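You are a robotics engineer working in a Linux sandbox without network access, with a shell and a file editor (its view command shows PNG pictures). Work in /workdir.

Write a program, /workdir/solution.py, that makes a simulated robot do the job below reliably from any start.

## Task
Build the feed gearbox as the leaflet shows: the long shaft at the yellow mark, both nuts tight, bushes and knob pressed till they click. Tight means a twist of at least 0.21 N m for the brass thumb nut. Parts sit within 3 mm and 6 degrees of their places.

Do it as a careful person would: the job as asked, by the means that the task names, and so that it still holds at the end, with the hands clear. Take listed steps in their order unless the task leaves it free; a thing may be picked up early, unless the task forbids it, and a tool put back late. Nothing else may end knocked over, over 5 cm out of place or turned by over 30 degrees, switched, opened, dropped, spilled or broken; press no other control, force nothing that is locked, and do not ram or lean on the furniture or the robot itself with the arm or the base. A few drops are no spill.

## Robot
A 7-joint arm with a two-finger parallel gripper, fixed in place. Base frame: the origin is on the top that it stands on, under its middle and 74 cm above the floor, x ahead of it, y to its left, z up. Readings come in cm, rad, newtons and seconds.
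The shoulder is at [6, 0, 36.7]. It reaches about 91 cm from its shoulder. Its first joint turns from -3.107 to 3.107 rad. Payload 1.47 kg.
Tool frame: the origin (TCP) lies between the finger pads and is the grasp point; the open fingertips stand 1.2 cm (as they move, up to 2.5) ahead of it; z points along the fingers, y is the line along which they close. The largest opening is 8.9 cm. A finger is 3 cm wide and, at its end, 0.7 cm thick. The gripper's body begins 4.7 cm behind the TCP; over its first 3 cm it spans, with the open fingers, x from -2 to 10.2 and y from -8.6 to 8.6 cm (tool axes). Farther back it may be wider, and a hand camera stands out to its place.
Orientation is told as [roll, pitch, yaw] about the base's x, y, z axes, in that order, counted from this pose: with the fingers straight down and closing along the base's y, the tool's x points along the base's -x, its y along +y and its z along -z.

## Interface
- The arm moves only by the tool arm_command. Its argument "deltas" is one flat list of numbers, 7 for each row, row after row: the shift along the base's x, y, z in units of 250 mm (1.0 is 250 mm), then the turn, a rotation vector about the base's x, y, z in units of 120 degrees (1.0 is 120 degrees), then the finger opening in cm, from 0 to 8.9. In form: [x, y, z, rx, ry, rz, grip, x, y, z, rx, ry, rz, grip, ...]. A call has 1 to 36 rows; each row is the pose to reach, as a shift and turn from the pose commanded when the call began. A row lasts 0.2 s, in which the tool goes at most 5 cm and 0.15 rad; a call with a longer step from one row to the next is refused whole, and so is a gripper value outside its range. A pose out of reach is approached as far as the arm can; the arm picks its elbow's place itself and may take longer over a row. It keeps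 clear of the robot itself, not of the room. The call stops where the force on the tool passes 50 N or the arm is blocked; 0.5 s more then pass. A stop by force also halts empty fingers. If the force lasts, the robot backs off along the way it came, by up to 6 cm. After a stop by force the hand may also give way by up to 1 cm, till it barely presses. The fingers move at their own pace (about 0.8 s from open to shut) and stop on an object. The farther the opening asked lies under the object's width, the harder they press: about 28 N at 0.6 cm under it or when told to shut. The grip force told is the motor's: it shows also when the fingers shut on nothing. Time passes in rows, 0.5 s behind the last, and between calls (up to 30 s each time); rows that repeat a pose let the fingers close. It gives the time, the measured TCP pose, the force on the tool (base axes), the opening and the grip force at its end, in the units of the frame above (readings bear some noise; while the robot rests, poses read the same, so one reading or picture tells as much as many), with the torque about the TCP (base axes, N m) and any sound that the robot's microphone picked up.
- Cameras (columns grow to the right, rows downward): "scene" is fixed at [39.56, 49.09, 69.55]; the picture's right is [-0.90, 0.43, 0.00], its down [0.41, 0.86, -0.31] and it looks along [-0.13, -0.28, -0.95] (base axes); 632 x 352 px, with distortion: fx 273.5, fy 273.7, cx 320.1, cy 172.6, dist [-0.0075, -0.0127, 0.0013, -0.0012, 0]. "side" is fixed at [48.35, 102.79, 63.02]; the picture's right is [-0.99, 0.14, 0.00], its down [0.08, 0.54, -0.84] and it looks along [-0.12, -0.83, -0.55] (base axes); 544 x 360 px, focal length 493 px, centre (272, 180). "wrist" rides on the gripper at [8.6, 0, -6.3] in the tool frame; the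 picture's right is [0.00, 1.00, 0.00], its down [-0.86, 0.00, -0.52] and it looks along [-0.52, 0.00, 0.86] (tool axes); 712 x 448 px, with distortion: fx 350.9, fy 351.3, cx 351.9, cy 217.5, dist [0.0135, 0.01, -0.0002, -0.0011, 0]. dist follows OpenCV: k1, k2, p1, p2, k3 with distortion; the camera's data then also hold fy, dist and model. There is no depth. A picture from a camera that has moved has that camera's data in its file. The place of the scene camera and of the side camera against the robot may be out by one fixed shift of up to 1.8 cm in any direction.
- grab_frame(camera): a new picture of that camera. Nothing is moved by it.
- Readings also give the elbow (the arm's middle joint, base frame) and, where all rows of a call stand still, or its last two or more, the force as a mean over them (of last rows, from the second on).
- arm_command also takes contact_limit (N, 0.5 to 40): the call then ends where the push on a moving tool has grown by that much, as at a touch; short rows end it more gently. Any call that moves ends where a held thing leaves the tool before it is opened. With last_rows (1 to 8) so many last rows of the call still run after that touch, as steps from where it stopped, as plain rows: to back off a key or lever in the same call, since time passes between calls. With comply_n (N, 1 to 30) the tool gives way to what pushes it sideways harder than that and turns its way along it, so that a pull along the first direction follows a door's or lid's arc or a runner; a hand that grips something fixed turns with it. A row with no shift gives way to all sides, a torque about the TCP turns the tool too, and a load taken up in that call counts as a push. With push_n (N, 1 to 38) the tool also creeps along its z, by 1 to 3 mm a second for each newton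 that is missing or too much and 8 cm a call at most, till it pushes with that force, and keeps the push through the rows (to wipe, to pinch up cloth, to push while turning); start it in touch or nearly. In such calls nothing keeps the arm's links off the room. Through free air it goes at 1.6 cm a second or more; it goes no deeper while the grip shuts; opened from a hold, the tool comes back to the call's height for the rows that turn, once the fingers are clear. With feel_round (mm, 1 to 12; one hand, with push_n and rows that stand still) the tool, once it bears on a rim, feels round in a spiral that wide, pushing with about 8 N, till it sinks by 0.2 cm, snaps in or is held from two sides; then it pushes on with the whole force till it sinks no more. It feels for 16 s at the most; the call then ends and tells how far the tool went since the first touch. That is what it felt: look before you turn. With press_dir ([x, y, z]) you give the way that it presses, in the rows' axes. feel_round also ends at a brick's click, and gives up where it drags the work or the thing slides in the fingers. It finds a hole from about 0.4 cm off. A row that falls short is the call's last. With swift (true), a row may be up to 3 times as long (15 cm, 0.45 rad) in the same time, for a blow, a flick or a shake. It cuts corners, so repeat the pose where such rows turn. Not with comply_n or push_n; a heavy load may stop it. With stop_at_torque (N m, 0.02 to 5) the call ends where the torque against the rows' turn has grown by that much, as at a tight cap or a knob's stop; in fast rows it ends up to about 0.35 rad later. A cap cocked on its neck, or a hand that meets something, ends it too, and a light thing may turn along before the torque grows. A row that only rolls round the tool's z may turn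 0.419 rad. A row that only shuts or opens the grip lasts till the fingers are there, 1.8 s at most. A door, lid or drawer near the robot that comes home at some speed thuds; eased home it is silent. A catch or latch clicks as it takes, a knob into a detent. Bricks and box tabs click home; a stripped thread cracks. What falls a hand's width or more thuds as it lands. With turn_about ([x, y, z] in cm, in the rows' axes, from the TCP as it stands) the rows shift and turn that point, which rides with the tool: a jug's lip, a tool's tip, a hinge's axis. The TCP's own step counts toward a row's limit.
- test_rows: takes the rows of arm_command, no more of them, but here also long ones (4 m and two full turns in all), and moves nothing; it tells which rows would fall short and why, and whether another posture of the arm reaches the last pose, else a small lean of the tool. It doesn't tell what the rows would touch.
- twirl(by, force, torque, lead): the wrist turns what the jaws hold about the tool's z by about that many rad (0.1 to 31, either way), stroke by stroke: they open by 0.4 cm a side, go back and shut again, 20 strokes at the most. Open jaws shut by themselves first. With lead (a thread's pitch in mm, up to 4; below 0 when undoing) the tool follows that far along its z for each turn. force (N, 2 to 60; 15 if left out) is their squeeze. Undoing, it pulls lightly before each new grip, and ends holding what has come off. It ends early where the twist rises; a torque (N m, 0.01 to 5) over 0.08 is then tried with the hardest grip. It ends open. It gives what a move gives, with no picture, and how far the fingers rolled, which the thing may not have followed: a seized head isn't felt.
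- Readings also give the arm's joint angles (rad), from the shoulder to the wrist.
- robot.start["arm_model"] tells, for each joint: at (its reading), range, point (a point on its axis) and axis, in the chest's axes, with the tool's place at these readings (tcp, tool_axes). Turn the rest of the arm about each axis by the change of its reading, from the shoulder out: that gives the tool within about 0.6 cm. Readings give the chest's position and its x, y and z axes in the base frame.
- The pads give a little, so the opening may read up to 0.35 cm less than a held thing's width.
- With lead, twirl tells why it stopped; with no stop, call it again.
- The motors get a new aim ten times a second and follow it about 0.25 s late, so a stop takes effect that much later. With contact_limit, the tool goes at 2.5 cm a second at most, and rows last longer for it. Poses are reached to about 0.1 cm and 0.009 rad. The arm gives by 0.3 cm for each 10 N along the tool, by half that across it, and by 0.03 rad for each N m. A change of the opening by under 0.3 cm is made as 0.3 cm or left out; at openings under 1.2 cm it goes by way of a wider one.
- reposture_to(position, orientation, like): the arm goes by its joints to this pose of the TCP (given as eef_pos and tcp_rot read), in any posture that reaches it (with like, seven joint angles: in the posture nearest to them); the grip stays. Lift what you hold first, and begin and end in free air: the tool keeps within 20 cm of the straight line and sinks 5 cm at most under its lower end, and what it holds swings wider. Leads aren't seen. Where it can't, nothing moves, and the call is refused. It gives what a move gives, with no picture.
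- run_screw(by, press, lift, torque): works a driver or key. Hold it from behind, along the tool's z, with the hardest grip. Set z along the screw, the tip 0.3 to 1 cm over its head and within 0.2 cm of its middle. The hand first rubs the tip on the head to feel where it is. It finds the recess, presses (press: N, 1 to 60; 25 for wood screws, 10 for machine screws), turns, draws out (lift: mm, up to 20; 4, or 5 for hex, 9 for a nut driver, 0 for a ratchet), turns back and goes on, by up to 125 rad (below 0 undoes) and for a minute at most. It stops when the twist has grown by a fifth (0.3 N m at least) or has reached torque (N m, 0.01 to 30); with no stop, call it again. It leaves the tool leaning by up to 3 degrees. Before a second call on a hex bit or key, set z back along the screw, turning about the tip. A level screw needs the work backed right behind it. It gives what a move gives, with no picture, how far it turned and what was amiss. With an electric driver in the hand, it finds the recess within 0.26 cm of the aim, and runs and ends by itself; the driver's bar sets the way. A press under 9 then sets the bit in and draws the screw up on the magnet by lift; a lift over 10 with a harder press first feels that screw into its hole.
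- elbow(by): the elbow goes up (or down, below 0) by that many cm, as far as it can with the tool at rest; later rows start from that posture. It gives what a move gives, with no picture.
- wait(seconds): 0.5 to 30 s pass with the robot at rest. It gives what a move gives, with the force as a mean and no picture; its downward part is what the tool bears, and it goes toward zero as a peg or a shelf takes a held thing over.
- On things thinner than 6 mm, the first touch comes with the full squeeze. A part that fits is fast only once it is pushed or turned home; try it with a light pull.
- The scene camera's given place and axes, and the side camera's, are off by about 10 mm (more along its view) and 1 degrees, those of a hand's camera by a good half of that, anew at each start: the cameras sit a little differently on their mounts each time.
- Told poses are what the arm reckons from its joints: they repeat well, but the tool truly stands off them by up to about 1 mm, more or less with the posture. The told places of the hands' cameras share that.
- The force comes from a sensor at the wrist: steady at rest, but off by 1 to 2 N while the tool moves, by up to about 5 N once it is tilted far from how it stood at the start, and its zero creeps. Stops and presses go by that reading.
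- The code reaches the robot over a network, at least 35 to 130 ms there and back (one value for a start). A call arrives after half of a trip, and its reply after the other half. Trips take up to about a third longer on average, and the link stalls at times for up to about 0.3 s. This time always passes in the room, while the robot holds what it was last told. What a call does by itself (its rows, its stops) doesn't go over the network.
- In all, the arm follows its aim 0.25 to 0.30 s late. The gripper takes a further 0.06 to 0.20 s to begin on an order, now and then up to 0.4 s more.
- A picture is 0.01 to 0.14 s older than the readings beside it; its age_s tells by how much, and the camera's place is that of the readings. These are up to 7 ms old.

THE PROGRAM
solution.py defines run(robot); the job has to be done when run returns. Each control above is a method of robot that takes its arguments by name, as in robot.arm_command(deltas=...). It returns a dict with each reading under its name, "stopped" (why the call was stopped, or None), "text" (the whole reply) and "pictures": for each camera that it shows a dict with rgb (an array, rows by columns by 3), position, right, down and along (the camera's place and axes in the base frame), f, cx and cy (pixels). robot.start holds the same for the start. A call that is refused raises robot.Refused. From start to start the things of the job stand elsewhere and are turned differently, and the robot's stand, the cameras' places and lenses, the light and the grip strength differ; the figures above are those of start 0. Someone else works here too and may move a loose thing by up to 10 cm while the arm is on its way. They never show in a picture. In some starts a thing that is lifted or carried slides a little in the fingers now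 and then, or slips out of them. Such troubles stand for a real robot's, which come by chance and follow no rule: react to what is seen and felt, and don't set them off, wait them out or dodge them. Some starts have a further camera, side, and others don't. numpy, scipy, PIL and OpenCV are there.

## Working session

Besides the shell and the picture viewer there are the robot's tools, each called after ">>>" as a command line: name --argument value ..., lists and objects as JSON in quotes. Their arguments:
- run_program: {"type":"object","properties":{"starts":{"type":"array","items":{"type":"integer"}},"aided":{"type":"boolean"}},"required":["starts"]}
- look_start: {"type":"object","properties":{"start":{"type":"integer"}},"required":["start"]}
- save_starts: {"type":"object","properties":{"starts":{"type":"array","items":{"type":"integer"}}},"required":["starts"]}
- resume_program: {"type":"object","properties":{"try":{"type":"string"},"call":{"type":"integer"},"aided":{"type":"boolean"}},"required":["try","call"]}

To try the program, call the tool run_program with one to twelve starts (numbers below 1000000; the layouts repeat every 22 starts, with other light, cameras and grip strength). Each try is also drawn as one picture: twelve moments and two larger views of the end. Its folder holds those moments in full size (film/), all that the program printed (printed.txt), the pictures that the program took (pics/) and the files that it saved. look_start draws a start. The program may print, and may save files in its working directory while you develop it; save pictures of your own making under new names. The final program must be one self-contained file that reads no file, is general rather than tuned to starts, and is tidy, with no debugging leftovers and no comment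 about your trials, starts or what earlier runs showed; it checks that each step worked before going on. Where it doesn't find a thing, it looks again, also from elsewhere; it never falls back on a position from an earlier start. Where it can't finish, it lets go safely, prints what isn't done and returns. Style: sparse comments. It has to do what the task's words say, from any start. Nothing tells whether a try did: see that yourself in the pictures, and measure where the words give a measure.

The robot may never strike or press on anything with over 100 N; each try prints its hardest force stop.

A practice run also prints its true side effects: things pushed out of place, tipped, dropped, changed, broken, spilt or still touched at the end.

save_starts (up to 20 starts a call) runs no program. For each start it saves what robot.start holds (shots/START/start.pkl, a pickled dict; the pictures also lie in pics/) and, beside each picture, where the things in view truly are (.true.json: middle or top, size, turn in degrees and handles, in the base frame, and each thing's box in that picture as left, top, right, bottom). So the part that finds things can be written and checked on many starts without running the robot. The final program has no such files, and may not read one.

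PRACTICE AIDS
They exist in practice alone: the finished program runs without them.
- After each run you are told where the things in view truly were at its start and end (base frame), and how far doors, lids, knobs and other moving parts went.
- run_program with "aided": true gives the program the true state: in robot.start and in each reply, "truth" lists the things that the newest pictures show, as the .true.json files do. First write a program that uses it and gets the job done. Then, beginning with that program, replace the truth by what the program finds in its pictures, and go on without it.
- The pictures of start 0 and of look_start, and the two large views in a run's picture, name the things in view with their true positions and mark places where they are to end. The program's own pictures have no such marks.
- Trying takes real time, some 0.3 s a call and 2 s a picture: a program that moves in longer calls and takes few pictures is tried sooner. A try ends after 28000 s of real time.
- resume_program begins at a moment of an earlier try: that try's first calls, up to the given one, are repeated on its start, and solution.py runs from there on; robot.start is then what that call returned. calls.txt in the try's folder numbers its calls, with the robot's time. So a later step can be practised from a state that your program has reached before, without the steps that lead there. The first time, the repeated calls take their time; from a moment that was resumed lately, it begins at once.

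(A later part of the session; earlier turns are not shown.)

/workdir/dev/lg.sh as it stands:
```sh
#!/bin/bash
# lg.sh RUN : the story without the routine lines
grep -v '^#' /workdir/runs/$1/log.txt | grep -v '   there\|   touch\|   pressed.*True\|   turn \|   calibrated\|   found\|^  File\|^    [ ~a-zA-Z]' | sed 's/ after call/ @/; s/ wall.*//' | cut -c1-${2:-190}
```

```bash
cd /workdir && cat src/f_hand.py
```

```text
# For each kind: its width between the pads, and how far above its bottom the fingertips reach.
GRIPS = {BUSH: (2.4, 1.6), WASHER: (2.4, -0.15), SPACER: (2.0, 0.35), NUT: (2.8, 0.42), KNOB: (3.0, 1.2),
         SMALL_GEAR: (3.37, 0.4), LARGE_GEAR: (5.4, 0.4), SHORT_SHAFT: (1.1, 3.2), LONG_SHAFT: (1.1, 3.2),
         BRIDGE: (3.0, 0.25)}
TILTS = np.array([0, 8, -8, 16, -16, 24, -24, 32, -32, 40]) * DEG
STEEP_TILTS = np.array([-37, 46, 52, 57]) * DEG
DETOURS = ((6, 0), (16, 0), (6, 10), (16, 18), (28, 8))
HOVER, ABOVE_ALL, RELEASE = 12.5, 33.0, 0.7
Grip = namedtuple('Grip', 'width waist depth')
Grasp = namedtuple('Grasp', 'grip tool near hover opening')


def ranked(options):
    """Each option yields its costs one by one while it is checked, and returns a result if it passes."""
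    queue = [(0.0, i, option) for i, option in enumerate(options)]
    while queue:
        cost, i, option = heapq.heappop(queue)
        try:
            heapq.heappush(queue, (cost + next(option), i, option))
        except StopIteration as end:
            if end.value:
                yield cost, end.value


def cheapest(options):
    return next(ranked(options), (math.inf, None))


def headings(part):
    """The headings at which the pads meet flats, two teeth, or just the round side."""
    kind, yaw, axis = part.kind, part.pose.yaw, part.pose.R[:, 2]
    if kind.bar:
        return math.atan2(*part.pose.R[1::-1, 0]) + np.arange(2) * PI
    if kind.teeth and part.pose.lean < 0.35:
        return yaw + (np.arange(kind.teeth) + 0.5) * 2 * PI / kind.teeth
    if kind in SHAFTS and part.standing:
        return yaw + (np.arange(6) + 0.5) * PI / 3
    turns = np.arange(36) * PI / 18
    return math.atan2(axis[1], axis[0]) * (not part.standing) + turns[abs(np.sin(turns)) * norm(axis[:2]) < 0.2]


def grips(part):
    """Where the pads can bear: on the widest ring and, once a part has fallen over, on any long one."""
    def waist(low, high):
        return np.array([(x, 0, z) for x in (range(-9, 10) if kind.bar else [0]) for z in np.linspace(low, high, 11)])

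    kind, (width, reach) = part.kind, GRIPS[part.kind]
    widest = waist(0, kind.height) if kind.bar else waist(*kind.widest[1:])
    yield Grip(width, widest, widest[:, 2].mean() - reach)
    for radius, low, high in () if part.standing or kind.teeth else sorted(kind.rings)[:-1]:
        if high - low > 1.1:
            yield Grip(2 * radius, waist(low, high), 0.45)


def grasp_pose(part, grip, heading, tilt, offset, deeper):
    axes, thin = tool_axes(heading, tilt), part.kind in (WASHER, *SHAFTS)
    anchor = part.pose(grip.waist.mean(0)) - UP * (grip.depth + deeper)
    tool = Pose(anchor - axes @ [offset - np.clip(tilt / (30 * DEG), -0.8, 0.8), 0, fingertip(grip.width)], axes)
    lowest = min(tool(x, 0, fingertip(grip.width - 0.3))[2] for x in (-1.5, 1.5))
    return tool.moved(UP * max(0, (0.08 if thin else 0.2) - lowest))


def held_as(part, grip, tool):
    """The part's pose in the tool's axes, once the pads have centred it and squared it up."""
    hold, waist = tool.inverse() @ part.pose, grip.waist.mean(0)
    axis = hold.R[:, 2] * [1, 0, 1] / norm(hold.R[::2, 2])
    if part.kind.teeth or (part.kind in SHAFTS and part.standing):
        R = turned_to(hold.R, axis)
    else:
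        R = np.c_[np.cross([0, 1, 0], axis), [0, 1, 0], axis]
    return Pose(hold(waist) * [1, 0, 1] - R @ waist, R)


def bite(kind, grip, hold):
    """How far inside the pads' edges the part is held; nothing if they would meet a wider ring first."""
    x, _, z = hold(grip.waist).T
    wider = [shape for shape in kind.solids(hold) if shape[2] > grip.width / 2 + 0.06]
    if any(distance(hand_points(grip.width), shape).min() < 0.12 for shape in wider):
        return 0
    return np.minimum(1.5 - abs(x), fingertip(grip.width) - z).max()


def sunk(tool, opening):
    """How much higher the hand would have to be to keep off the bench."""
    points = hand_points(opening)
    return (np.minimum(0.04 + 0.15 * (fingertip(opening) - points[:, 2]), 0.8) - tool(points)[:, 2]).max()


def resting(kind, hold, span):
    """The ways to put a held part on the mat, each with its cost: standing, else lying, else upside down."""
    rests = ([(90, 30, 20), (0, 6, 30)] if kind in SHAFTS else [(0, 0, 0)] if kind.bar else
             [(0, 12, 0), (90, 18, 20), (180, 12, 40)] if kind is BUSH else [(0, 18, 0), (90, 12, 20), (180, 12, 40)])
    swivel = math.atan2(-hold.R[0, 2], -hold.R[2, 2])
    for lean, (rest, slack, cost) in product(range(-180, 180, 6), rests):
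        tilt = wrap(lean * DEG - swivel)
        off = abs((min(abs(lean), 180 - abs(lean)) if kind.reversible else abs(lean)) - rest)
        if off <= slack and STEEP_TILTS[0] <= tilt <= STEEP_TILTS[-1]:
            pose = Pose(np.zeros(3), tool_axes(0, tilt) @ hold.R)
            pose = pose.moved(-pose(kind.middle) * [1, 1, 0] - UP * kind.bottom(pose))
            fall = max(0, sunk(pose @ hold.inverse(), span + RELEASE) + 0.01)
            if fall < (1.0 if rest == 90 else 0.3):
                yield cost + 0.2 * off + 3 * max(0, abs(tilt) - 0.4) + 8 * fall, pose.moved(UP * fall)


def wrist_turn(tool):
    return abs(wrap(azimuth(tool.p) - tool.yaw - PI))


class Hand:
    """Plans and makes the arm's moves about the bench."""

    def __init__(self, arm, bench):
        self.arm, self.bench = arm, bench
        self.held, self.hold, self.span, self.missed = None, None, 0.0, []

    def posture(self, tool):
        q = self.arm.kinematics.solve(tool)
        if q is not None:
            joints = self.arm.kinematics.forward(q)[1]
            wrist = min(self.bench.lookup(self.bench.room, joints[4:5])[0], joints[4, 2] - 2,
                        *(distance(joints[4], shape) for shape in STAND))
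            if wrist > 6 and distance(joints[2:4], POLE).min() > 6:
                return q
        return None

    def can_follow(self, *tools):
        """Whether the arm gets along these poses in straight lines without swinging its elbow."""
        halfway = [Pose((a.p + b.p) / 2, a.R) for a, b in zip(tools, tools[1:])]
        return all(q is not None and abs(q[4]) < 0.8 for q in map(self.posture, [*tools, *halfway]))

    def clear_between(self, q0, q1):
        gauge, points = self.bench.gauge(self.held), hand_points(round(self.arm.width, 1))[::3]
        if self.held:
            points = np.vstack([points] + [corners(shape, 0) for shape in Part(self.held.kind, self.hold).solids()])
        shares = np.linspace(0, 1, 6 + int(8 * abs(q1 - q0).max()))
        tools = [self.arm.kinematics.forward(q0 + (q1 - q0) * share)[0] for share in shares]
        lowest = min(tools[0].p[2], tools[-1].p[2]) - 4.5
        return all((tool.p[2] > lowest or lowest > ABOVE_ALL) and gauge(tool(points)) > min(1.5, 0.3 + 8 * min(share, 1 - share))
                   for tool, share in zip(tools[1:-1], shares[1:-1]))

    def route(self, goal):
        """The stops of a clear way by the joints, each with its posture, or None."""
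        def detours(pose):
            inward = -yawed(azimuth(pose.p))[:, 0]
            plumb = Pose(pose.p + 10 * UP + np.clip(norm((pose.p - SHOULDER)[:2]) - 45, -10, 20) * inward, tool_axes(pose.yaw))
            return [pose.moved(up * UP + back * inward) for up, back in DETOURS] + [plumb]

        poses = [self.arm.aim, goal] + detours(self.arm.aim) + detours(goal)
        posture = lru_cache(None)(lambda i: self.posture(poses[i]) if i else np.array(self.arm.state['joint angles']))
        clear = lru_cache(None)(lambda i, j: self.clear_between(posture(i), posture(j)))

        def option(*stops):
            yield sum(10 + norm(poses[i].p - poses[j].p) for i, j in zip((0, *stops), stops))
            if all(posture(i) is not None for i in stops) and all(map(clear, (0, *stops), stops)):
                return [(poses[i], posture(i)) for i in stops]

        first, last = np.arange(2, len(poses)).reshape(2, -1)
        ways = [()] + [(i,) for i in (*first, *last)] + list(product(first, last))
        return cheapest(option(*way, 1) for way in ways)[1]

    def try_travel(self, tool):
        stops = self.route(tool)
        try:
            for stop in stops or ():
                self.arm.jump(*stop)
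        except self.arm.robot.Refused:
            return False
        return bool(stops)

    def travel(self, tool):
        if not self.try_travel(tool):
            raise Trouble('there is no clear way for the arm')

    def look_at(self, target, away, heading=None, pitch=88):
        """A view of the target, from as nearly above as the arm can manage."""
        usual = azimuth(target) + PI if heading is None else heading
        gauge, points = self.bench.gauge(), hand_points(round(self.arm.width, 1))
        options = product((0, -12, 12, -24, 24, -36), (0, 30, -30, 60, -60, 90, -90, 130, -130), away + np.array([0, 6, 14]))
        for lean, turn, far in sorted(options, key=lambda o: abs(o[0]) + 0.15 * abs(o[1]) + 2.5 * o[2]):
            axes = tool_axes(usual + turn * DEG, (pitch + lean - 59) * DEG)
            tool = Pose(target - axes @ (CAMERA_IN_TOOL + far * np.array([-0.52, 0, 0.86])), axes)
            if gauge(tool(points)) > 1.5 and self.posture(tool) is not None and self.try_travel(tool):
                return self.arm.look()
        raise Trouble('there is no place to look from')

    def placings(self, part, hold, span, targets):
        """Those of the targets, each a cost and a pose of the part, that the hand can serve; the cheapest first."""
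        gauge = self.bench.gauge(part)

        def option(cost, target):
            tool = target @ hold.inverse()
            yield cost + 0.3 * wrist_turn(tool)
            gap = min(gauge(tool(hand_points(opening))) for opening in (span, span + RELEASE))
            if gap > 0.12 and sunk(tool, span + RELEASE) <= 0:
                yield 4 * max(0, 0.6 - gap)
                if self.can_follow(tool, tool.moved(UP * (HOVER - target.p[2]))):
                    return target

        return ranked(option(*target) for target in targets)

    def placing(self, part, hold, span, targets):
        return next(self.placings(part, hold, span, targets), (math.inf, None))

    def plan_grasp(self, part, later):
        """The cheapest grasp and its cost; `later` gives the cost of what follows from a way of holding the part."""
        kind, gauge, costs = part.kind, self.bench.gauge(part), {}
        levels = part.pose(kind.hull)[:, 2]

        def option(grip, heading, tilt, offset, deeper):
            yield (4 * abs(tilt) + abs(offset) * (0.5 if kind.bar else 2) + 3 * abs(deeper)
                   + 20 * (grip.width < 1))
            tool, width = grasp_pose(part, grip, heading, tilt, offset, deeper), grip.width
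            skew = abs(tool.R[:, 1] @ part.pose.R[:, 2])
            if skew > 0.5 or norm(tool(0, 0, -24.7) - SHOULDER) > 71:
                return None
            yield 0.2 * wrist_turn(tool) + 10 * skew + 3 * sum(
                norm(rotvec(tool.R @ old.R.T)) < 0.3 and norm(tool.p - old.p) < 1.5 for old in self.missed)
            hold = held_as(part, grip, tool)
            key = tuple(np.r_[width, hold.p, hold.R[0]].round(2))
            if key not in costs:
                depth = bite(kind, grip, hold)
                sound = depth > 0.22 and sunk(tool, width) <= 0
                costs[key] = 12 * max(0, 0.55 - depth) + later(hold, width) if sound else math.inf
            if costs[key] == math.inf:
                return None
            yield costs[key]
            gaps = {extra: min(gauge(tool(hand_points(width + extra))), 0.7) for extra in (1.1, 0.6)}
            extra = max(gaps, key=lambda extra: gaps[extra] + 0.5 * extra)
            gap = min(gaps[extra], gauge(tool(hand_points(width))))
            if gap < 0.08:
                return None
            yield 5 * max(0, 0.7 - gap) + 2 * (1.1 - extra)
            low = levels.max() - tool(0, 0, fingertip(width))[2] + 1.2
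            back, rest = tool.R[:, 2] / tool.R[2, 2], max(HOVER - levels.min() - low, 0.8)
            for first, second in [(UP, UP), (UP, back)] + [(back, back)] * bool(levels.min() < 0.3):
                path = [tool.moved(first * low + second * rest * share) for share in (0, 0.5, 1)]
                clear = all(gauge(pose(hand_points(width + extra))) > 0.15 for pose in path)
                if clear and self.can_follow(tool, path[0], path[-1]):
                    return Grasp(grip, tool, path[0], path[-1], width + extra)

        offsets = np.arange(-3, 4) * 1.5 if kind.bar else np.arange(-2, 3) * 0.4 if part.standing else np.arange(-4, 5) * 0.4
        tilts = TILTS if part.standing else np.r_[TILTS, STEEP_TILTS]
        depths = (0, 0.4, -0.28) if part.stray else (0,)
        return cheapest(option(*choice) for choice in product(grips(part), headings(part), tilts, offsets, depths))

    def shove(self, part):
        """Pushes a part that the fingers can't get round to where it has more room."""
        arm, gauge, points = self.arm, self.bench.gauge(part), hand_points(0)
        hull, middle = part.pose(part.kind.hull), part.pose(part.kind.middle)
        body = hull[hull[:, 2] > hull[:, 2].min() + 0.2]

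        def option(bearing, length, turn, aside, level):
            way, across = yawed(bearing).T[:2]
            yield 0.3 * length + abs(aside) + level + 6 * (2 - gauge(body + way * length)) + 3 * sum(
                norm(old.p - middle) < 3 and old.R[:, 0] @ way > 0.8 for old in self.missed)
            if min(gauge(body + way * far) for far in np.arange(0.5, length)) < min(gauge(body), 0) - 0.1:
                return None
            tip = middle + way * (((hull - middle) @ way).min() - 2) + across * aside
            start = Pose(tip, tool_axes(bearing + turn)).at_height(hull[:, 2].min() + level + fingertip(0))
            end = start.moved(way * (length + 0.5))
            path = [start.moved(way * far) for far in np.arange(0, length + 1)] + [start.moved(UP * z) for z in (2, 5, 9)]
            clear = level < np.ptp(hull[:, 2]) - 0.2 and all(gauge(tool(points)) > 0.12 for tool in path)
            if clear and self.bench.lookup(self.bench.top, end.p[None])[0] > 5 and self.can_follow(path[-1], start, end):
                return path[-1], start, end, Pose(middle, yawed(bearing))

        along = math.atan2(*part.pose.R[1::-1, 2])
        plan = cheapest(option(*choice) for choice in product(
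            along + np.arange(24) * PI / 12, (2.5, 5, 9), np.arange(4) * PI / 2, (0, 0.6, -0.6, 1.2, -1.2), (0.15, 0.5, 1.1)))[1]
        if not plan:
            raise Trouble(f'the {part.kind.name} lies where the fingers cannot get at it')
        hover, start, end, tried = plan
        note('shove', self.bench.housing.local(start.p).round(1), self.bench.housing.local(end.p).round(1))
        self.missed.append(tried)
        arm.grip(0)
        self.travel(hover)
        if arm.move(start, 0.5, contact_limit=4):
            arm.move(end, 0.5, contact_limit=6)
        part.pose = part.pose.moved(arm.aim.p * [1, 1, 0] - start.p * [1, 1, 0])
        self.rise()

    def straddle(self, part, grasp):
        """Brings the open fingers round a part. Returns the grasp, corrected by a close look."""
        arm, planned = self.arm, part.pose
        note('grasp', part.kind.name, grasp.tool.p, grasp.tool.yaw / DEG, math.asin(grasp.tool.R[2, 0]) / DEG, grasp.opening, bite(part.kind, grasp.grip, held_as(part, grasp.grip, grasp.tool)), grasp.grip.width)
        self.missed.append(grasp.tool)
        self.travel(grasp.hover)
        arm.grip(grasp.opening)
        if not arm.move(grasp.near, contact_limit=6):
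            raise Trouble(f'something is in the way of the {part.kind.name}')
        self.bench.locate(part, arm.look(), 0.32)
        tag('near', part)
        tool, near, hover = (part.pose @ planned.inverse() @ pose for pose in (grasp.tool, grasp.near, grasp.hover))
        arm.move(near)
        for _ in range(2):
            arm.move(tool, 0.4, contact_limit=4)
            if norm(arm.aim.p - tool.p) < 0.25:
                return grasp._replace(tool=tool, near=near, hover=hover)
        raise Trouble(f'the fingers met something beside the {part.kind.name}')

    def pick(self, part, grasp):
        arm, grasp, width = self.arm, self.straddle(part, grasp), grasp.grip.width
        arm.grip(width - 0.8)
        if not -0.35 < arm.width - width < 0.3:
            raise Trouble(f'the fingers missed the {part.kind.name}')
        self.held, self.hold, self.span = part, held_as(part, grasp.grip, arm.tool), width
        if not arm.move(grasp.near, 0.5, contact_limit=14):
            self.held = None
            raise Trouble(f'the {part.kind.name} is stuck')
        self.missed.pop()
        arm.move(grasp.hover)
        self.check_held()

    def holding(self):
        return self.held and self.arm.width > max(self.span - 0.55, 0.3)

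    def check_held(self):
        if not self.holding():
            raise Trouble(f'the {self.held.kind.name} slipped out of the fingers')

    def has_swivelled(self):
        """Looks how the part sits in the fingers by now."""
        view, before = self.arm.look(), self.hold
        self.check_held()
        tag('held', Part(self.held.kind, view.tool @ self.hold))
        self.hold = fit_held(self.held.kind, before, view)
        return not np.allclose(self.hold.R, before.R)

    def put(self, pose, step=0.2, limit=6):
        """Takes the held part to a pose, or as far as it goes. Returns the height of its bottom."""
        self.arm.move(pose @ self.hold.inverse(), step, contact_limit=limit)
        self.check_held()
        return (self.arm.tool @ self.hold).p[2]

    def sink(self, pose, z):
        """Lowers the held part till it stays caught or rests at about z."""
        last, height = math.inf, self.put(pose.at_height(z - 0.3), limit=3)
        while z + 0.1 < height < last - 0.1:
            last, height = height, self.put(pose.at_height(z - 0.3))
        note('sink', z, height, self.bench.housing.local((self.arm.tool @ self.hold).p)[:2])
        return height

    def seat(self, pose, z, nudges, slack=0.5):
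        """Lowers the part to z. Where it catches, it is lifted and tried with the nudges for that height."""
        level, attempt = math.inf, pose
        while (height := self.sink(attempt, z)) > z + slack:
            if height < level - 0.3:
                level, pose, ways = height, attempt, iter(nudges(height))
            nudge = next(ways, None)
            if not nudge:
                return None
            self.put(attempt.at_height(height + 0.2))
            attempt = nudge(pose)
            self.put(attempt.at_height(height + 0.2))
        return attempt

    def hover_over(self, targets):
        """Carries the held part over the first of some poses that can be reached, if any."""
        for _, target in islice(targets, 5):
            if self.try_travel(target.at_height(HOVER) @ self.hold.inverse()):
                return target
        return None

    def let_go(self):
        self.arm.grip(self.arm.width + RELEASE)
        self.held = None
        self.rise()

    def rise(self):
        arm = self.arm
        arm.move(arm.aim.moved(UP * 1.5), 0.75)
        tops = [arm.aim.moved(way * max(HOVER + 2.5 - arm.aim.p[2], 0)) for way in (UP, arm.aim.R[:, 2] / arm.aim.R[2, 2])]
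        arm.move(next((top for top in tops if self.can_follow(arm.aim, top)), arm.aim))

    def press(self, top, heading):
        """Presses on a point with the closed fingertips till something clicks."""
        arm = self.arm
        tool = Pose(top + UP * fingertip(0), tool_axes(heading))
        arm.grip(0)
        self.travel(tool.moved(UP * max(HOVER - top[2], 3)))
        arm.move(tool.moved(UP * 1.2), contact_limit=8)
        arm.move(tool.moved(UP * -0.3), 0.15, contact_limit=3)
        note('touch', arm.tool.p[2] - tool.p[2])
        for force in (15, 25, 32, 38):
            if not arm.clicked:
                arm.stay(5, push_n=force)
        note('pressed', arm.tool.p[2] - tool.p[2], arm.clicked)
        self.rise()
```

```bash
cd /workdir && cat src/g_job.py
```

```text
# Heights of each part's bottom: where it ends, and where it first meets its place.
Step = namedtuple('Step', 'kind at seat entry')
LOWER, UPPER, SHOULDERS = 3.3, 4.9, 6.5
TIPS = {A: 10.0, B: 7.9, C: 7.9}
STEPS = ([Step(BUSH, at, 1.05, PLATE_Z) for at in (A, B, C)]
         + [Step(kind, at, 1.02, LOWER) for kind, at in ((LONG_SHAFT, A), (SHORT_SHAFT, B), (SHORT_SHAFT, C))]
         + [Step(kind, at, LOWER, TIPS[at]) for kind, at in ((SMALL_GEAR, A), (LARGE_GEAR, B), (SPACER, C))]
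         + [Step(kind, at, UPPER, TIPS[at]) for kind, at in ((SPACER, A), (SMALL_GEAR, B), (LARGE_GEAR, C))]
         + [Step(WASHER, at, SHOULDERS, TIPS[at]) for at in (A, B, C)]
         + [Step(BRIDGE, B, 7.0, TIPS[A])] + [Step(NUT, at, 8.0, 8.7) for at in STUDS] + [Step(KNOB, A, 8.72, TIPS[A])])
LOOSE = (BUSH, SPACER, NUT, KNOB, SMALL_GEAR, LARGE_GEAR, BRIDGE)
DRIVEN = (BUSH, NUT, KNOB)
SURVEY = ((-24, 10), (-6, 12), (12, 12), (30, 10), (30, -8), (10, -8), (-8, -8), (-28, -8))
AROUND = ((0, 95), (80, 59), (0, 55), (-80, 59))
SHIFTS = ((0.2, 0), (-0.2, 0), (0, 0.18), (0, -0.18), (0.4, 0), (-0.4, 0), (0.25, 0.18), (-0.25, -0.18),
          (0.25, -0.18), (-0.25, 0.18), (0.6, 0), (-0.6, 0), (0.8, 0), (-0.8, 0))
TWISTS = (3, -3, 6, -6, 9, -9, 14, -14, 20, -20, 27, -27)
NUT_TORQUE, NUT_PITCH_MM = 0.3, 1.25
PARKING_COST, ATTEMPTS = 3.0, 16
SURE, LIKELY, FAINT = 0.68, 0.56, 0.42


def turns_of(pose, count=24):
    return [pose @ upright(0, 0, 0, 2 * PI * i / count) for i in range(count)]


class Job:
    def __init__(self, robot):
        self.arm = Arm(robot)
        self.hand = Hand(self.arm, Bench(ORIGIN))
        self.fitted, self.first_views, self.parkings = {}, [], []

    @property
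    def bench(self):
        return self.hand.bench

    def find_housing(self):
        self.arm.move(self.arm.aim.at_height(max(self.arm.aim.p[2], ABOVE_ALL + 6)))
        for bearing, radius in ((20, 48), (55, 48), (-15, 48), (20, 62), (90, 48), (-50, 48)):
            axes = tool_axes(bearing * DEG + PI, 20 * DEG)
            camera = upright(*SHOULDER[:2], 48, bearing * DEG)(radius, 0, 0)
            if self.hand.try_travel(Pose(camera - axes @ CAMERA_IN_TOOL, axes)):
                view = self.arm.look()
                housing = find_housing(view)
                if housing:
                    return view, housing
        raise Trouble('the housing is nowhere to be seen')

    def calibrate(self, views):
        guesses = [(view, find_housing(view)) for view in views]
        self.arm.mount, housing, misfit = calibrate(*zip(*[pair for pair in guesses if pair[1]]))
        note('calibrated', self.arm.mount, housing.p, housing.yaw / DEG, misfit)
        for view in views:
            view.correct(self.arm.mount)
        self.hand.bench = Bench(housing)
        return housing

    def survey(self, turn=0.0, pitch=88):
        """Views of the bench round the housing, with further ones where the fingers hid it."""
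        housing, views = self.bench.housing, []
        targets = [housing(x, y, 0) for x, y in SURVEY]
        unseen = housing(np.mgrid[-32:35:2, -14:19:2, 1:2].reshape(3, -1).T)
        unseen = unseen[distance(unseen + 7 * UP, STAND[0]) > 3]
        for _ in range(len(SURVEY) + 4):
            if not targets and len(unseen) < 3:
                break
            target = targets.pop(0) if targets else unseen[(cdist(unseen, unseen) < 10).sum(1).argmax()]
            with suppress(Trouble):
                views.append(self.hand.look_at(target, 42, azimuth(target) + PI + turn, pitch))
                steep = norm(views[-1].camera.p - unseen) < 1.3 * views[-1].camera.p[2]
                unseen = unseen[~(steep & views[-1].sees(unseen[:, None] + 2 * circle(6)).all(1))]
        note('surveyed', len(views), len(unseen))
        return views

    def set_up(self):
        self.arm.grip(0)
        first, housing = self.find_housing()
        self.hand.bench = Bench(housing)
        views = [first] + self.survey()
        housing = self.calibrate(views)
        close = [self.hand.look_at(housing(0, y, PLATE_Z), away, housing.yaw + turn * DEG, pitch) for y, away, turn, pitch
                 in ((5, 25, 180, 68), (-3, 25, 180, 68), (0, 22, 270, 59), (0, 22, 90, 64))]
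        self.calibrate(views + close + close)
        bench, self.first_views = self.bench, views[1:]
        for turn in (0.7, -0.7, None):
            bench.fixtures += bench.take_stock(views, set(SOCKETS) - {fixture.kind for fixture in bench.fixtures})
            for part in bench.take_stock(views, set(self.missing()) & set(LOOSE)):
                if part.kind in self.missing():
                    bench.parts.append(part)
            if turn is None or (len(bench.fixtures) == len(SOCKETS) and not set(self.missing()) & set(LOOSE)):
                break
            views += self.survey(turn, 75)
        if len(bench.fixtures) < len(SOCKETS):
            raise Trouble('the shaft rack or the washer strip is nowhere to be seen')
        bench.parts += [Part(kind, fixture.pose @ upright(x, 0, z), home=fixture)
                        for fixture in bench.fixtures for x, z, kind in SOCKETS[fixture.kind]]
        bench.carve(views)
        note('found', [(p.kind.name, bench.housing.local(p.pose.p)[:2].round(1).tolist()) for p in bench.parts if not p.fitted], 'missing', [k.name for k in self.missing()])

    def missing(self):
        return list(Counter(step.kind for step in STEPS) - Counter(part.kind for part in self.bench.parts))

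    def examine(self, spot, kinds):
        """Looks at a spot from several sides. Returns how surely one of these kinds lies there, and the part."""
        away, views = 28 if any(kind.radius > 4 for kind in kinds) else 23, []
        for turn, pitch in AROUND:
            with suppress(Trouble):
                views.append(self.hand.look_at(spot, away, azimuth(spot) + PI + turn * DEG, pitch))
        return self.bench.identify(spot, kinds, views) if len(views) > 1 else (0, None)

    def search(self, turn=0.0):
        """Looks the bench over for parts that are not where they were, and sees how they lie."""
        bench, hand = self.bench, self.hand
        self.arm.grip(0)
        views = self.survey(turn, 75) if turn else [
            self.arm.look() for before in self.first_views if hand.try_travel(before.tool)]
        for part in [part for part in bench.parts if not part.fitted and not part.home]:
            if not bench.still_there(part, views):
                bench.forget(part)
        if not self.missing():
            return
        pairs = [(view, min(self.first_views, key=lambda old: norm(old.camera.p - view.camera.p))) for view in views]
        spots = bench.new_things(pairs, self.missing())[:8]
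        spots += [part.pose(part.kind.middle) for part in bench.take_stock(views, set(self.missing()) & set(LOOSE))][:4]
        spots.sort(key=lambda spot: min((norm(spot - place) for place in bench.last_seen), default=0))
        note('spots', [bench.housing.local(s).round(1).tolist() for s in spots], [k.name for k in self.missing()])
        spots[2:2], visited, best = bench.last_seen[::-1], [], (0, None)
        while spots and self.missing() and len(visited) < 14:
            spot = spots.pop(0)
            if all(norm((spot - other)[:2]) > 1.5 for other in visited):
                visited.append(spot)
                score, part = self.examine(spot, self.missing())
                if score > SURE:
                    bench.add(part)
                elif score > FAINT:
                    spots.insert(0, part.pose(part.kind.middle))
                    best = max(best, (score, part), key=lambda found: found[0])
        if best[0] > LIKELY and best[1].kind in self.missing():
            bench.add(best[1])
        if not self.missing():
            bench.last_seen.clear()
            bench.carve(views)

    def inspect(self, part):
        top = part.pose(0, 0, part.kind.height / (1 if part.standing else 2))
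        view = self.hand.look_at(top, 28 if part.kind.bar else 23)
        tag('inspect', part)
        self.bench.locate(part, view, 0.4)
        if part.kind.teeth and part.standing:
            part.pose = face_flat(part.kind, part.pose, view)

    def place(self, step):
        return self.bench.housing @ upright(step.at, 0, step.seat)

    def shaft(self, step):
        return next(part for done, part in self.fitted.items() if done.kind in SHAFTS and done.at == step.at)

    def meshing(self, step, yaw):
        """The nearest yaw at which a gear's teeth fall between those of its mate."""
        for done, mate in self.fitted.items():
            if done.kind.teeth and done.seat == step.seat:
                line = self.bench.housing.yaw + (0 if step.at > done.at else PI)
                phase = mate.kind.teeth * (mate.pose.yaw - line) + step.kind.teeth * (yaw - line - PI) - PI
                return yaw - wrap(phase) / step.kind.teeth
        return yaw

    def targets(self, step, part, hold):
        """The poses in which a part that is held like this may be let go, with their costs."""
        place = self.place(step).moved(UP * {WASHER: 0.35, BUSH: 0.2, NUT: 0.3}.get(step.kind, 0))
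        askew = hold.lean > (0.04 if step.kind is NUT else 17 * DEG) or (step.kind is NUT and abs(hold.p[0]) > 0.15)
        if step.kind in SHAFTS and hold.R[2, 2] < -0.5:
            return [(0, pose) for pose in turns_of(place)]
        if askew or not part.standing:
            return []
        if step.kind.teeth:
            turns = [(yaw, self.meshing(step, yaw)) for yaw in self.shaft(step).pose.yaw + np.arange(6) * PI / 3]
            return [(abs(meshed - yaw) * (20 if step.seat == UPPER else 1), upright(*place.p, meshed))
                    for yaw, meshed in turns]
        return [(0, pose) for pose in turns_of(place, 2 if step.kind.bar else 24)]

    def nudges(self, step, height):
        """Small changes of a part's pose that may free it where it has caught."""
        along = yawed(self.arm.aim.yaw)[:2, :2]
        if height > step.entry - 0.6:
            return [lambda pose, shift=shift: pose.moved(np.r_[along @ shift, 0]) for shift in SHIFTS]
        if step.kind.teeth:
            return [lambda pose, turn=turn: pose @ upright(0, 0, 0, turn * DEG) for turn in TWISTS]
        if step.kind.bar:
            pivot = self.bench.housing @ upright(A, 0)
            return [lambda pose, turn=turn: pivot @ upright(0, 0, 0, turn * DEG) @ pivot.inverse() @ pose
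                    for turn in (0.8, -0.8, 1.6, -1.6)]
        return [lambda pose, shift=shift: pose.moved(np.r_[along @ shift / 2, 0]) for shift in SHIFTS[:4]]

    def park(self, step):
        """Puts the held part on an open stretch of the mat, in the way that best suits the next grasp."""
        hand, part, kind = self.hand, self.hand.held, self.hand.held.kind
        ways = list(resting(kind, hand.hold, hand.span))
        part.home, part.stray = None, True

        def option(rank, spot, side):
            yield rank + 8 * sum(norm(spot - used) < 4 for used in self.parkings)
            outward, across, _ = yawed(azimuth(spot)).T
            poses = [(cost, turn @ pose) for cost, pose in ways for turn in turns_of(upright(*spot, azimuth(spot)))]
            cost, target = hand.placing(part, hand.hold, hand.span, [
                (cost + 4 * abs(pose.R[:, 2] @ across), pose) for cost, pose in poses if side * pose.R[:, 2] @ outward > -0.35])
            yield cost
            if target and target.lean > 0.5 and kind is step.kind and kind in SHAFTS:
                flat = kind.laid(target, target.R[:, 2] * [1, 1, 0])
                part.pose = flat.moved(-UP * kind.bottom(flat))
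                yield min(self.plan(step, part)[0], 40)
            return target

        spots = enumerate(self.bench.open_spots(part))
        target = hand.hover_over(ranked(option(*spot, side) for spot in spots for side in (1, -1)))
        if target:
            self.parkings.append(target(kind.middle) * [1, 1, 0])
            hand.put(target.moved(UP), 2, 8)
        if not target or hand.sink(target, target.p[2]) > target.p[2] + 2.2:
            raise Trouble(f'there is no room to put the {kind.name} down')
        note('parked', kind.name, math.acos(np.clip(target.R[2, 2], -1, 1)) / DEG, math.asin((target @ hand.hold.inverse()).R[2, 0]) / DEG)
        part.pose = target
        hand.let_go()
        self.bench.forget(part)
        self.arm.grip(0)
        score, part = self.examine(target(kind.middle), [kind])
        if score > LIKELY:
            self.bench.add(part)

    def insert(self, step, target):
        """Lowers the held part onto its seat. Returns its pose there, or None if it stays caught."""
        hand, nudges = self.hand, partial(self.nudges, step)
        if step.kind.teeth:
            turn = wrap(self.shaft(step).pose.yaw - target.yaw, PI / 3)
            note('turn', turn / DEG)
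            target = target @ upright(0, 0, 0, turn)
            hand.put(target.at_height(step.entry + 0.5))
            target = hand.seat(target, step.seat + 1.62, nudges)
            if not target:
                return None
            target = target @ upright(0, 0, 0, self.meshing(step, target.yaw) - target.yaw)
            hand.put(target.at_height(step.seat + 1.32))
        z = {WASHER: step.seat + 0.6, NUT: step.entry}.get(step.kind, step.seat)
        return hand.seat(target, z, nudges, 1.4 if step.kind in SHAFTS else 0.5)

    def tighten(self):
        arm = self.arm
        self.hand.held = None
        for _ in range(4):
            arm.call('twirl', by=31, force=15, torque=NUT_TORQUE, lead=NUT_PITCH_MM)
            arm.opening = arm.width
            if arm.state['stopped']:
                break
        tight = 'torque asked' in (arm.state['stopped'] or '')
        self.hand.rise()
        if not tight:
            raise Trouble('the thumb nut did not come tight')

    def press(self, part):
        usual = azimuth(part.pose.p) + PI
        heading = usual + wrap(self.bench.housing.yaw - usual, PI)
        for _ in range(3):
            self.hand.press(part.pose(0, 0, part.kind.height), heading)
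            if self.arm.clicked:
                return
        raise Trouble(f'the {part.kind.name} did not click')

    def plan(self, step, part):
        def later(hold, span):
            parking = min((cost for cost, _ in resting(part.kind, hold, span)), default=math.inf)
            targets = self.targets(step, part, hold) if part.kind is step.kind else []
            return min(PARKING_COST + parking, self.hand.placing(part, hold, span, targets)[0])

        return self.hand.plan_grasp(part, later)

    def make_room(self, step, part):
        """Sets a neighbour aside, or else pushes the part clear."""
        def gap(other):
            return min(distance(part.pose(part.kind.hull), shape).min() for shape in other.solids())

        others = [other for other in self.bench.parts if other is not part and not (other.fitted or other.home)]
        for other in sorted((other for other in others if gap(other) < 2.5), key=gap):
            self.inspect(other)
            if grasp := self.plan(step, other)[1]:
                self.hand.pick(other, grasp)
                return self.park(step)
        self.hand.shove(part)
        raise Trouble(f'the {part.kind.name} had to be pushed clear')

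    def transfer(self, step, part):
        """Takes a part to its place, or else a stage nearer to it. Tells whether it got there."""
        hand = self.hand
        self.inspect(part)
        cost, grasp = self.plan(step, part)
        note('plan', cost)
        if not grasp:
            part.hemmed_in += 1
            if part.hemmed_in > 1:
                self.make_room(step, part)
            return False
        hand.pick(part, grasp)
        for _ in range(2):
            target = hand.hover_over(hand.placings(part, hand.hold, hand.span, self.targets(step, part, hand.hold)))
            if not target:
                self.park(step)
                return False
            if not hand.has_swivelled():
                break
        hand.put(target.at_height(step.entry + 0.7), 2, 8)
        self.arm.clicked = False
        pose = self.insert(step, target)
        if not pose:
            raise Trouble(f'the {step.kind.name} does not go into its place')
        part.pose, part.home = upright(*self.place(step).p, pose.yaw), None
        if step.kind.teeth:
            self.shaft(step).pose = upright(*self.shaft(step).pose.p, pose.yaw)
        if step.kind is not NUT:
            hand.let_go()
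        return True

    def in_place(self, step, part):
        """Whether a part sits on its seat, or over it and ready to be driven home."""
        x, y, z = self.place(step).local(part.pose.p)
        return part.pose.R[2, 2] > 0.995 and math.hypot(x, y) < 0.3 and z < (0.9 if step.kind in DRIVEN else 0.25)

    def confirm(self, part):
        views = (self.hand.look_at(part.pose(part.kind.middle), 24, azimuth(part.pose.p) + PI + turn, 55) if turn
                 else self.arm.look() for turn in (0, 0.8, -0.8))
        if not any(is_at(part.kind, part.pose, view) for view in views):
            raise Trouble(f'the {part.kind.name} is not in its place')
        tag('fitted', part)

    def attempt(self, step, part):
        seen_there = self.in_place(step, part)
        if not seen_there and not self.transfer(step, part):
            return
        if step.kind is NUT:
            if seen_there:
                grasp = self.hand.plan_grasp(part, lambda hold, _: 0 if self.targets(step, part, hold) else math.inf)[1]
                if not grasp:
                    raise Trouble('the fingers cannot get at the thumb nut')
                self.hand.straddle(part, grasp)
            self.tighten()
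        part.pose = upright(*self.place(step).p, part.pose.yaw)
        if step.kind in (BUSH, KNOB):
            self.press(part)
        elif step.kind is NUT or not seen_there:
            self.confirm(part)
        part.fitted, self.fitted[step] = True, part

    def free_hand(self, step):
        """What the hand still holds goes on the mat; what it has lost is noted as last seen under it."""
        hand, part = self.hand, self.hand.held
        if hand.holding():
            hand.put((self.arm.aim @ hand.hold).at_height(HOVER), 1, 15)
            return self.park(step)
        if part:
            pose = self.arm.aim @ hand.hold
            part.pose = pose.at_height(self.bench.ground(pose.p[None])[0])
            self.bench.forget(part)
        hand.let_go()

    def do(self, step):
        doubtful, turns = None, [0.0, 0.7, -0.7, 1.4]
        self.arm.clicked, self.parkings = False, []
        for _ in range(ATTEMPTS):
            try:
                if doubtful:
                    self.bench.forget(doubtful)
                    self.free_hand(step)
                    doubtful = None
                    self.search()
                parts = [part for part in self.bench.parts if part.kind is step.kind and not part.fitted]
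                if not parts and not turns:
                    break
                if not parts:
                    self.search(turns.pop(0))
                    continue
                doubtful = min(parts, key=lambda part: (
                    not self.in_place(step, part), part.hemmed_in, not part.stray, norm(part.pose.p - self.bench.housing.p)))
                self.attempt(step, doubtful)
                doubtful = None
            except (Trouble, self.arm.robot.Refused) as trouble:
                note('TROUBLE', trouble)
            if step in self.fitted:
                return
        raise Trouble(f'the {step.kind.name} could not be fitted')

    def withdraw(self):
        with suppress(Trouble, self.arm.robot.Refused):
            if self.hand.holding():
                self.free_hand(STEPS[0])
        with suppress(Trouble, self.arm.robot.Refused):
            if self.hand.holding():
                self.hand.put((self.arm.aim @ self.hand.hold).at_height(0), 0.5, 4)
            self.hand.let_go()
            self.hand.look_at(self.bench.housing.p, 38)


def run(robot):
    job = Job(robot)
    try:
        job.set_up()
        for step in STEPS:
            job.do(step)
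        print('The gearbox is built.')
    except (Trouble, robot.Refused) as trouble:
        left = Counter(step.kind.name for step in STEPS if step not in job.fitted)
        print(f'Stopped, as {trouble}. Not fitted:', ', '.join(f'{count} x {name}' for name, count in left.items()))
    job.withdraw()
```

```bash
cd /workdir && ls runs | tail -5; dev/lg.sh 020_start35 170; echo; echo =========; dev/lg.sh 020_start31 170
```

```text
019_start31
019_start35
019_start36
020_start31
020_start35
   surveyed 8 0
==== step 0 bush @ 41
   locate bush [-0.045, 0.01, 0.0] 0.00 0.81
   plan 1.42
   grasp bush [38.29, 39.39, 4.14] -130.00 0.00 3.50 0.67 2.40
   locate bush [0.005, -0.025, 0.0] 0.00 0.65
   hold 0.00 0.00 0.00 0.59
   sink 1.05 1.11 [4.0, 0.07]
==== step 1 bush @ 71
   locate bush [-0.06, 0.01, 0.0] 0.00 0.83
   plan 2.28
   grasp bush [61.46, 38.21, 4.14] 140.00 0.00 3.50 0.67 2.40
   locate bush [-0.005, -0.03, 0.0] 0.00 0.75
   hold 0.00 0.00 0.00 0.55
   sink 1.05 1.13 [0.06, 0.059]
==== step 2 bush @ 103
   locate bush [-0.015, -0.06, 0.0] 0.00 0.82
   plan 1.42
   grasp bush [51.86, 50.63, 4.14] -130.00 0.00 3.50 0.67 2.40
   locate bush [0.015, 0.045, 0.0] 0.00 0.65
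   PRACTICE DROP bush [51.86, 50.67, 13.64] 4.06 3.82
   TROUBLE the bush slipped out of the fingers
   spots [[27.8, 16.0, 0.6]] ['bush']
   identify [27.76, 15.99, 0.6] [('bush', 1.25)]
   stray bush [48.33, 53.21, 2.27] 180.00 0.00
   locate bush [-0.01, 0.01, 0.0] 0.00 0.68
   plan 29.29
   grasp bush [47.47, 52.01, 3.38] -125.35 57.00 2.62 0.70 1.52
   locate bush [-0.035, 0.045, 0.0] 0.00 0.71
   sink 1.42 1.47 [3.0, -11.47]
   parked bush 96.00 -27.11
   identify [2.0, -11.0, 1.3] [('bush', 1.06)]
   stray bush [50.67, 16.22, 0.8] 78.10 0.00
   locate bush [0.005, 0.015, -0.0] 0.00 0.55
   plan 7.16
   grasp bush [47.64, 15.23, 3.17] -161.56 46.00 3.50 0.51 2.40
   locate bush [0.015, -0.01, 0.0] 0.00 0.56
   sink 0.00 0.01 [8.05, -10.0]
   parked bush 0.00 -31.97
   identify [8.0, -10.0, 1.14] [('bush', 1.33)]
   stray bush [52.85, 20.79, 0.0] 0.00 0.00
   locate bush [-0.005, 0.025, -0.0] 0.00 0.82
   plan 1.42
   grasp bush [52.84, 20.82, 4.14] -160.00 0.00 3.50 0.67 2.40
   locate bush [0.02, 0.015, 0.0] 0.00 0.65
   hold 0.00 0.00 0.00 0.55
   sink 1.05 1.10 [-3.96, 0.05]
==== step 3 long shaft @ 258
   locate shaft rack [-0.005, -0.005, 0.0] -0.09 0.85
   plan 0.08
   grasp long shaft [62.29, 33.21, 6.33] -165.07 0.00 2.20 1.50 1.10
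   locate shaft rack [-0.035, -0.01, 0.0] 0.04 0.70
   hold 0.00 0.00 0.00 0.47
   sink 1.02 3.02 [4.02, 0.06]
   sink 1.02 1.00 [3.97, 0.09]
   is_at long shaft 0.50 0.39
==== step 4 short shaft @ 286
   locate shaft rack [0.065, 0.005, 0.0] 0.00 0.83
   plan 0.07
   grasp short shaft [58.92, 29.82, 6.33] -165.03 0.00 2.20 1.50 1.10
   locate shaft rack [-0.065, -0.05, 0.0] -0.26 0.73
   hold 0.00 0.00 0.00 0.46
   sink 1.02 1.00 [-0.014, 0.049]
   is_at short shaft 0.50 0.34
==== step 5 short shaft @ 310
   locate shaft rack [0.065, 0.035, -0.0] 0.58 0.83
   plan 0.07
   grasp short shaft [65.7, 36.61, 6.33] -164.71 0.00 2.20 1.50 1.10
   locate shaft rack [-0.06, 0.0, -0.0] -0.32 0.73
   hold 0.00 0.00 0.00 0.44
   sink 1.02 0.96 [-3.99, 0.05]
   is_at short shaft 0.51 0.32
==== step 6 small gear @ 334
   locate small gear [-0.055, 0.01, 0.0] 0.94 0.47
   plan 0.20
   grasp small gear [26.55, 12.86, 2.89] -120.23 0.00 4.47 1.00 3.37
   locate small gear [0.03, 0.05, 0.0] -0.23 0.53
   hold 0.00 0.00 0.00 0.53
   sink 4.92 4.60 [3.99, 0.01]
   sink 3.30 3.27 [3.99, 0.01]
   is_at small gear 0.41 0.72
==== step 7 large gear @ 360
   locate large gear [-0.005, 0.01, 0.0] 0.00 0.69
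   plan 0.16
   grasp large gear [41.27, 10.83, 2.64] 170.30 0.00 6.50 1.00 5.40
   locate large gear [0.035, 0.01, 0.0] 0.00 0.72
   hold 0.00 0.00 0.00 0.46
   sink 4.92 4.64 [0.013, 0.023]
   sink 3.30 3.33 [0.053, 0.028]
   is_at large gear 0.61 0.92
==== step 8 spacer @ 386
   locate spacer [-0.005, 0.01, 0.0] 0.00 0.83
   plan 1.97
   grasp spacer [32.04, -6.93, 2.9] 170.00 0.00 3.10 1.10 2.00
   locate spacer [-0.15, -0.295, 0.0] 0.00 0.07
   TROUBLE the spacer is not where it was
   spots [[-32.5, -17.3, 0.8], [-32.5, -17.6, 0.6]] ['spacer']
   identify [-32.48, -17.3, 0.79] [('spacer', 1.44)]
   stray spacer [29.38, -13.05, -0.03] 0.00 0.00
   locate spacer [-0.02, 0.03, -0.0] 0.00 0.83
   plan 1.95
   grasp spacer [29.01, -12.82, 2.87] 150.00 0.00 3.10 1.10 2.00
   locate spacer [0.01, 0.005, 0.0] 0.00 0.75
   hold 0.00 0.00 0.00 0.40
   sink 3.30 3.27 [-3.94, -0.03]
   is_at spacer 0.52 0.33
==== step 9 spacer @ 457
   locate spacer [-0.035, -0.015, 0.0] 0.00 0.84
   plan 3.54
   grasp spacer [71.0, 40.66, 3.06] -150.00 16.00 3.10 0.86 2.00
   locate spacer [-0.03, 0.045, 0.0] 0.00 0.73
   hold 0.08 0.00 0.00 0.53
   sink 4.90 4.87 [4.1, 0.01]
   is_at spacer 0.71 0.53
==== step 10 small gear @ 480

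=========
   surveyed 10 0
==== step 0 bush @ 48
   locate bush [-0.11, -0.06, 0.0] 0.00 0.81
   plan 3.38
   grasp bush [52.41, 25.86, 4.14] -50.00 0.00 3.50 0.67 2.40
   locate bush [0.03, -0.035, 0.0] 0.00 0.56
   PRACTICE DROP bush [51.95, 26.42, 13.58] 6.53 12.62
   TROUBLE the bush slipped out of the fingers
   spots [[7.9, -8.7, 0.6]] ['bush']
   identify [7.88, -8.74, 0.6] [('bush', 1.18)]
   stray bush [55.36, 25.14, 2.27] 180.00 0.00
   locate bush [-0.085, -0.06, 0.0] 0.00 0.60
   plan 30.76
   grasp bush [54.11, 24.55, 3.61] -155.46 46.00 2.62 0.70 1.52
   locate bush [-0.025, 0.04, 0.0] 0.00 0.60
   sink 1.61 1.65 [-7.83, 10.03]
   parked bush 102.00 -31.99
   identify [-9.0, 10.0, 1.38] [('bush', 0.88)]
   stray bush [31.24, 27.67, 0.72] 75.51 0.00
   locate bush [0.055, -0.07, 0.0] 0.00 0.49
   plan 8.32
   grasp bush [29.67, 25.6, 3.42] -129.15 32.00 3.50 0.53 2.40
   locate bush [-0.085, 0.055, 0.0] 0.00 0.47
   sink 0.15 0.21 [13.18, 18.17]
   parked bush 12.00 -31.59
   identify [13.0, 18.0, 1.27] [('bush', 1.22)]
   stray bush [40.12, 47.95, 0.0] 0.00 -0.00
   locate bush [-0.04, 0.025, 0.0] 0.00 0.77
   plan 1.44
   grasp bush [40.08, 47.98, 4.14] -130.00 0.00 3.50 0.67 2.40
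   locate bush [0.025, -0.055, 0.0] 0.00 0.59
   hold 0.00 0.00 0.00 0.40
   sink 1.05 2.60 [4.01, -0.01]
   sink 1.05 2.58 [3.78, 0.08]
   sink 1.05 2.62 [4.27, -0.05]
   sink 1.05 2.60 [3.93, -0.16]
   sink 1.05 1.11 [3.99, 0.16]
==== step 1 bush @ 223
   locate bush [-0.05, -0.07, 0.0] 0.00 0.78
   plan 1.54
   grasp bush [57.08, 33.61, 4.14] 180.00 0.00 3.50 0.67 2.40
   locate bush [-0.025, -0.095, 0.0] 0.00 0.43
   hold 0.00 0.00 0.00 0.40
   sink 1.05 1.12 [0.035, 0.098]
==== step 2 bush @ 253
   locate bush [-0.135, -0.125, 0.0] 0.00 0.77
   plan 3.29
   grasp bush [71.11, 30.67, 4.21] -140.00 8.00 3.50 0.66 2.40
   locate bush [0.2, -0.34, 0.0] 0.00 0.06
   TROUBLE the bush is not where it was
   spots [[24.7, -22.0, 1.1], [24.8, -22.8, 0.6]] ['bush']
   identify [24.74, -22.05, 1.14] [('bush', 1.27)]
   stray bush [76.59, 27.66, 0.0] 0.00 0.00
   locate bush [0.005, 0.03, -0.0] 0.00 0.79
   plan 4.64
   grasp bush [76.41, 27.72, 4.19] -10.00 -16.00 3.50 0.64 2.40
   locate bush [0.04, -0.03, 0.0] 0.00 0.59
   sink 0.00 -0.03 [-9.05, 9.98]
   parked bush 0.00 -15.93
   identify [-9.0, 10.0, 1.13] [('bush', 1.21)]
   stray bush [30.38, 26.4, 0.0] 0.00 -0.00
   locate bush [0.015, -0.05, 0.0] 0.00 0.75
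   plan 1.43
   grasp bush [30.39, 26.35, 4.14] -130.00 0.00 3.50 0.67 2.40
   locate bush [-0.015, 0.08, -0.0] 0.00 0.58
   hold 0.00 0.00 0.00 0.41
   sink 1.05 2.58 [-3.97, 0.01]
   sink 1.05 2.60 [-4.18, 0.07]
   sink 1.05 2.58 [-3.85, -0.11]
   sink 1.05 2.57 [-4.01, -0.14]
   sink 1.05 1.07 [-3.96, 0.12]
==== step 3 long shaft @ 389
   locate shaft rack [-0.05, -0.115, 0.0] 0.18 0.80
   plan 0.08
   grasp long shaft [65.96, 36.75, 6.33] -164.80 0.00 2.20 1.50 1.10
   locate shaft rack [-0.02, -0.04, 0.0] 0.04 0.67
   hold 0.00 0.00 0.00 0.26
   sink 1.02 1.01 [4.03, 0.05]
   is_at long shaft 0.46 0.46
==== step 4 short shaft @ 413
   locate shaft rack [-0.005, 0.075, 0.0] 0.00 0.79
   plan 0.08
   grasp short shaft [62.56, 33.37, 6.33] -164.75 0.00 2.20 1.50 1.10
   locate shaft rack [-0.03, -0.04, 0.0] -0.18 0.66
   hold 0.00 0.00 0.00 0.26
   sink 1.02 0.99 [0.063, 0.123]
   is_at short shaft 0.45 0.30
==== step 5 short shaft @ 437
   locate shaft rack [0.045, 0.01, 0.0] 0.22 0.80
   plan 1.19
   grasp short shaft [69.15, 40.11, 6.38] -164.71 16.00 2.20 1.47 1.10
   locate shaft rack [-0.04, -0.025, -0.0] -0.19 0.68
   hold 0.08 0.00 0.00 0.28
   sink 1.02 1.00 [-3.97, 0.13]
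   is_at short shaft 0.44 0.44
==== step 6 small gear @ 461
   locate small gear [0.03, 0.09, 0.0] 1.17 0.36
   plan 0.11
   grasp small gear [24.3, 20.78, 2.89] -128.67 0.00 4.47 1.00 3.37
   locate small gear [-0.025, 0.095, 0.0] -0.23 0.47
   hold 0.24 0.00 0.14 0.35
   sink 4.92 4.64 [3.96, 0.05]
   sink 3.30 3.25 [3.94, 0.09]
   is_at small gear 0.35 0.78
==== step 7 large gear @ 488
REFUSED reposture_to it found no way there; nothing moved
   locate large gear [-0.04, 0.19, 0.0] 0.00 0.61
   plan 0.10
   grasp large gear [28.03, 11.84, 2.64] -161.58 0.00 6.50 1.00 5.40
   locate large gear [0.04, -0.06, 0.0] -0.28 0.57
   hold 0.00 0.00 0.00 0.29
   sink 4.92 4.66 [0.012, 0.009]
   sink 3.30 3.31 [0.019, 0.073]
   is_at large gear 0.51 0.94
==== step 8 spacer @ 514
   locate spacer [-0.03, 0.075, 0.0] 0.00 0.78
   plan 2.25
   grasp spacer [45.1, 16.74, 2.9] -70.00 0.00 3.10 1.10 2.00
   locate spacer [0.0, -0.03, 0.0] 0.00 0.67
   hold 0.08 0.00 0.00 0.48
   sink 3.30 6.23 [-4.02, 0.05]
   sink 3.30 3.31 [-4.15, 0.04]
   is_at spacer 0.45 0.40
==== step 9 spacer @ 542
   locate spacer [-0.01, -0.03, 0.0] 0.00 0.80
   plan 1.04
   grasp spacer [43.78, 55.08, 2.9] -120.00 0.00 3.10 1.23 2.00
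   locate spacer [0.0, -0.04, 0.0] 0.00 0.68
   hold 0.00 0.00 0.00 0.50
   sink 4.90 4.92 [4.04, 0.02]
   is_at spacer 0.61 0.44
==== step 10 small gear @ 566
```

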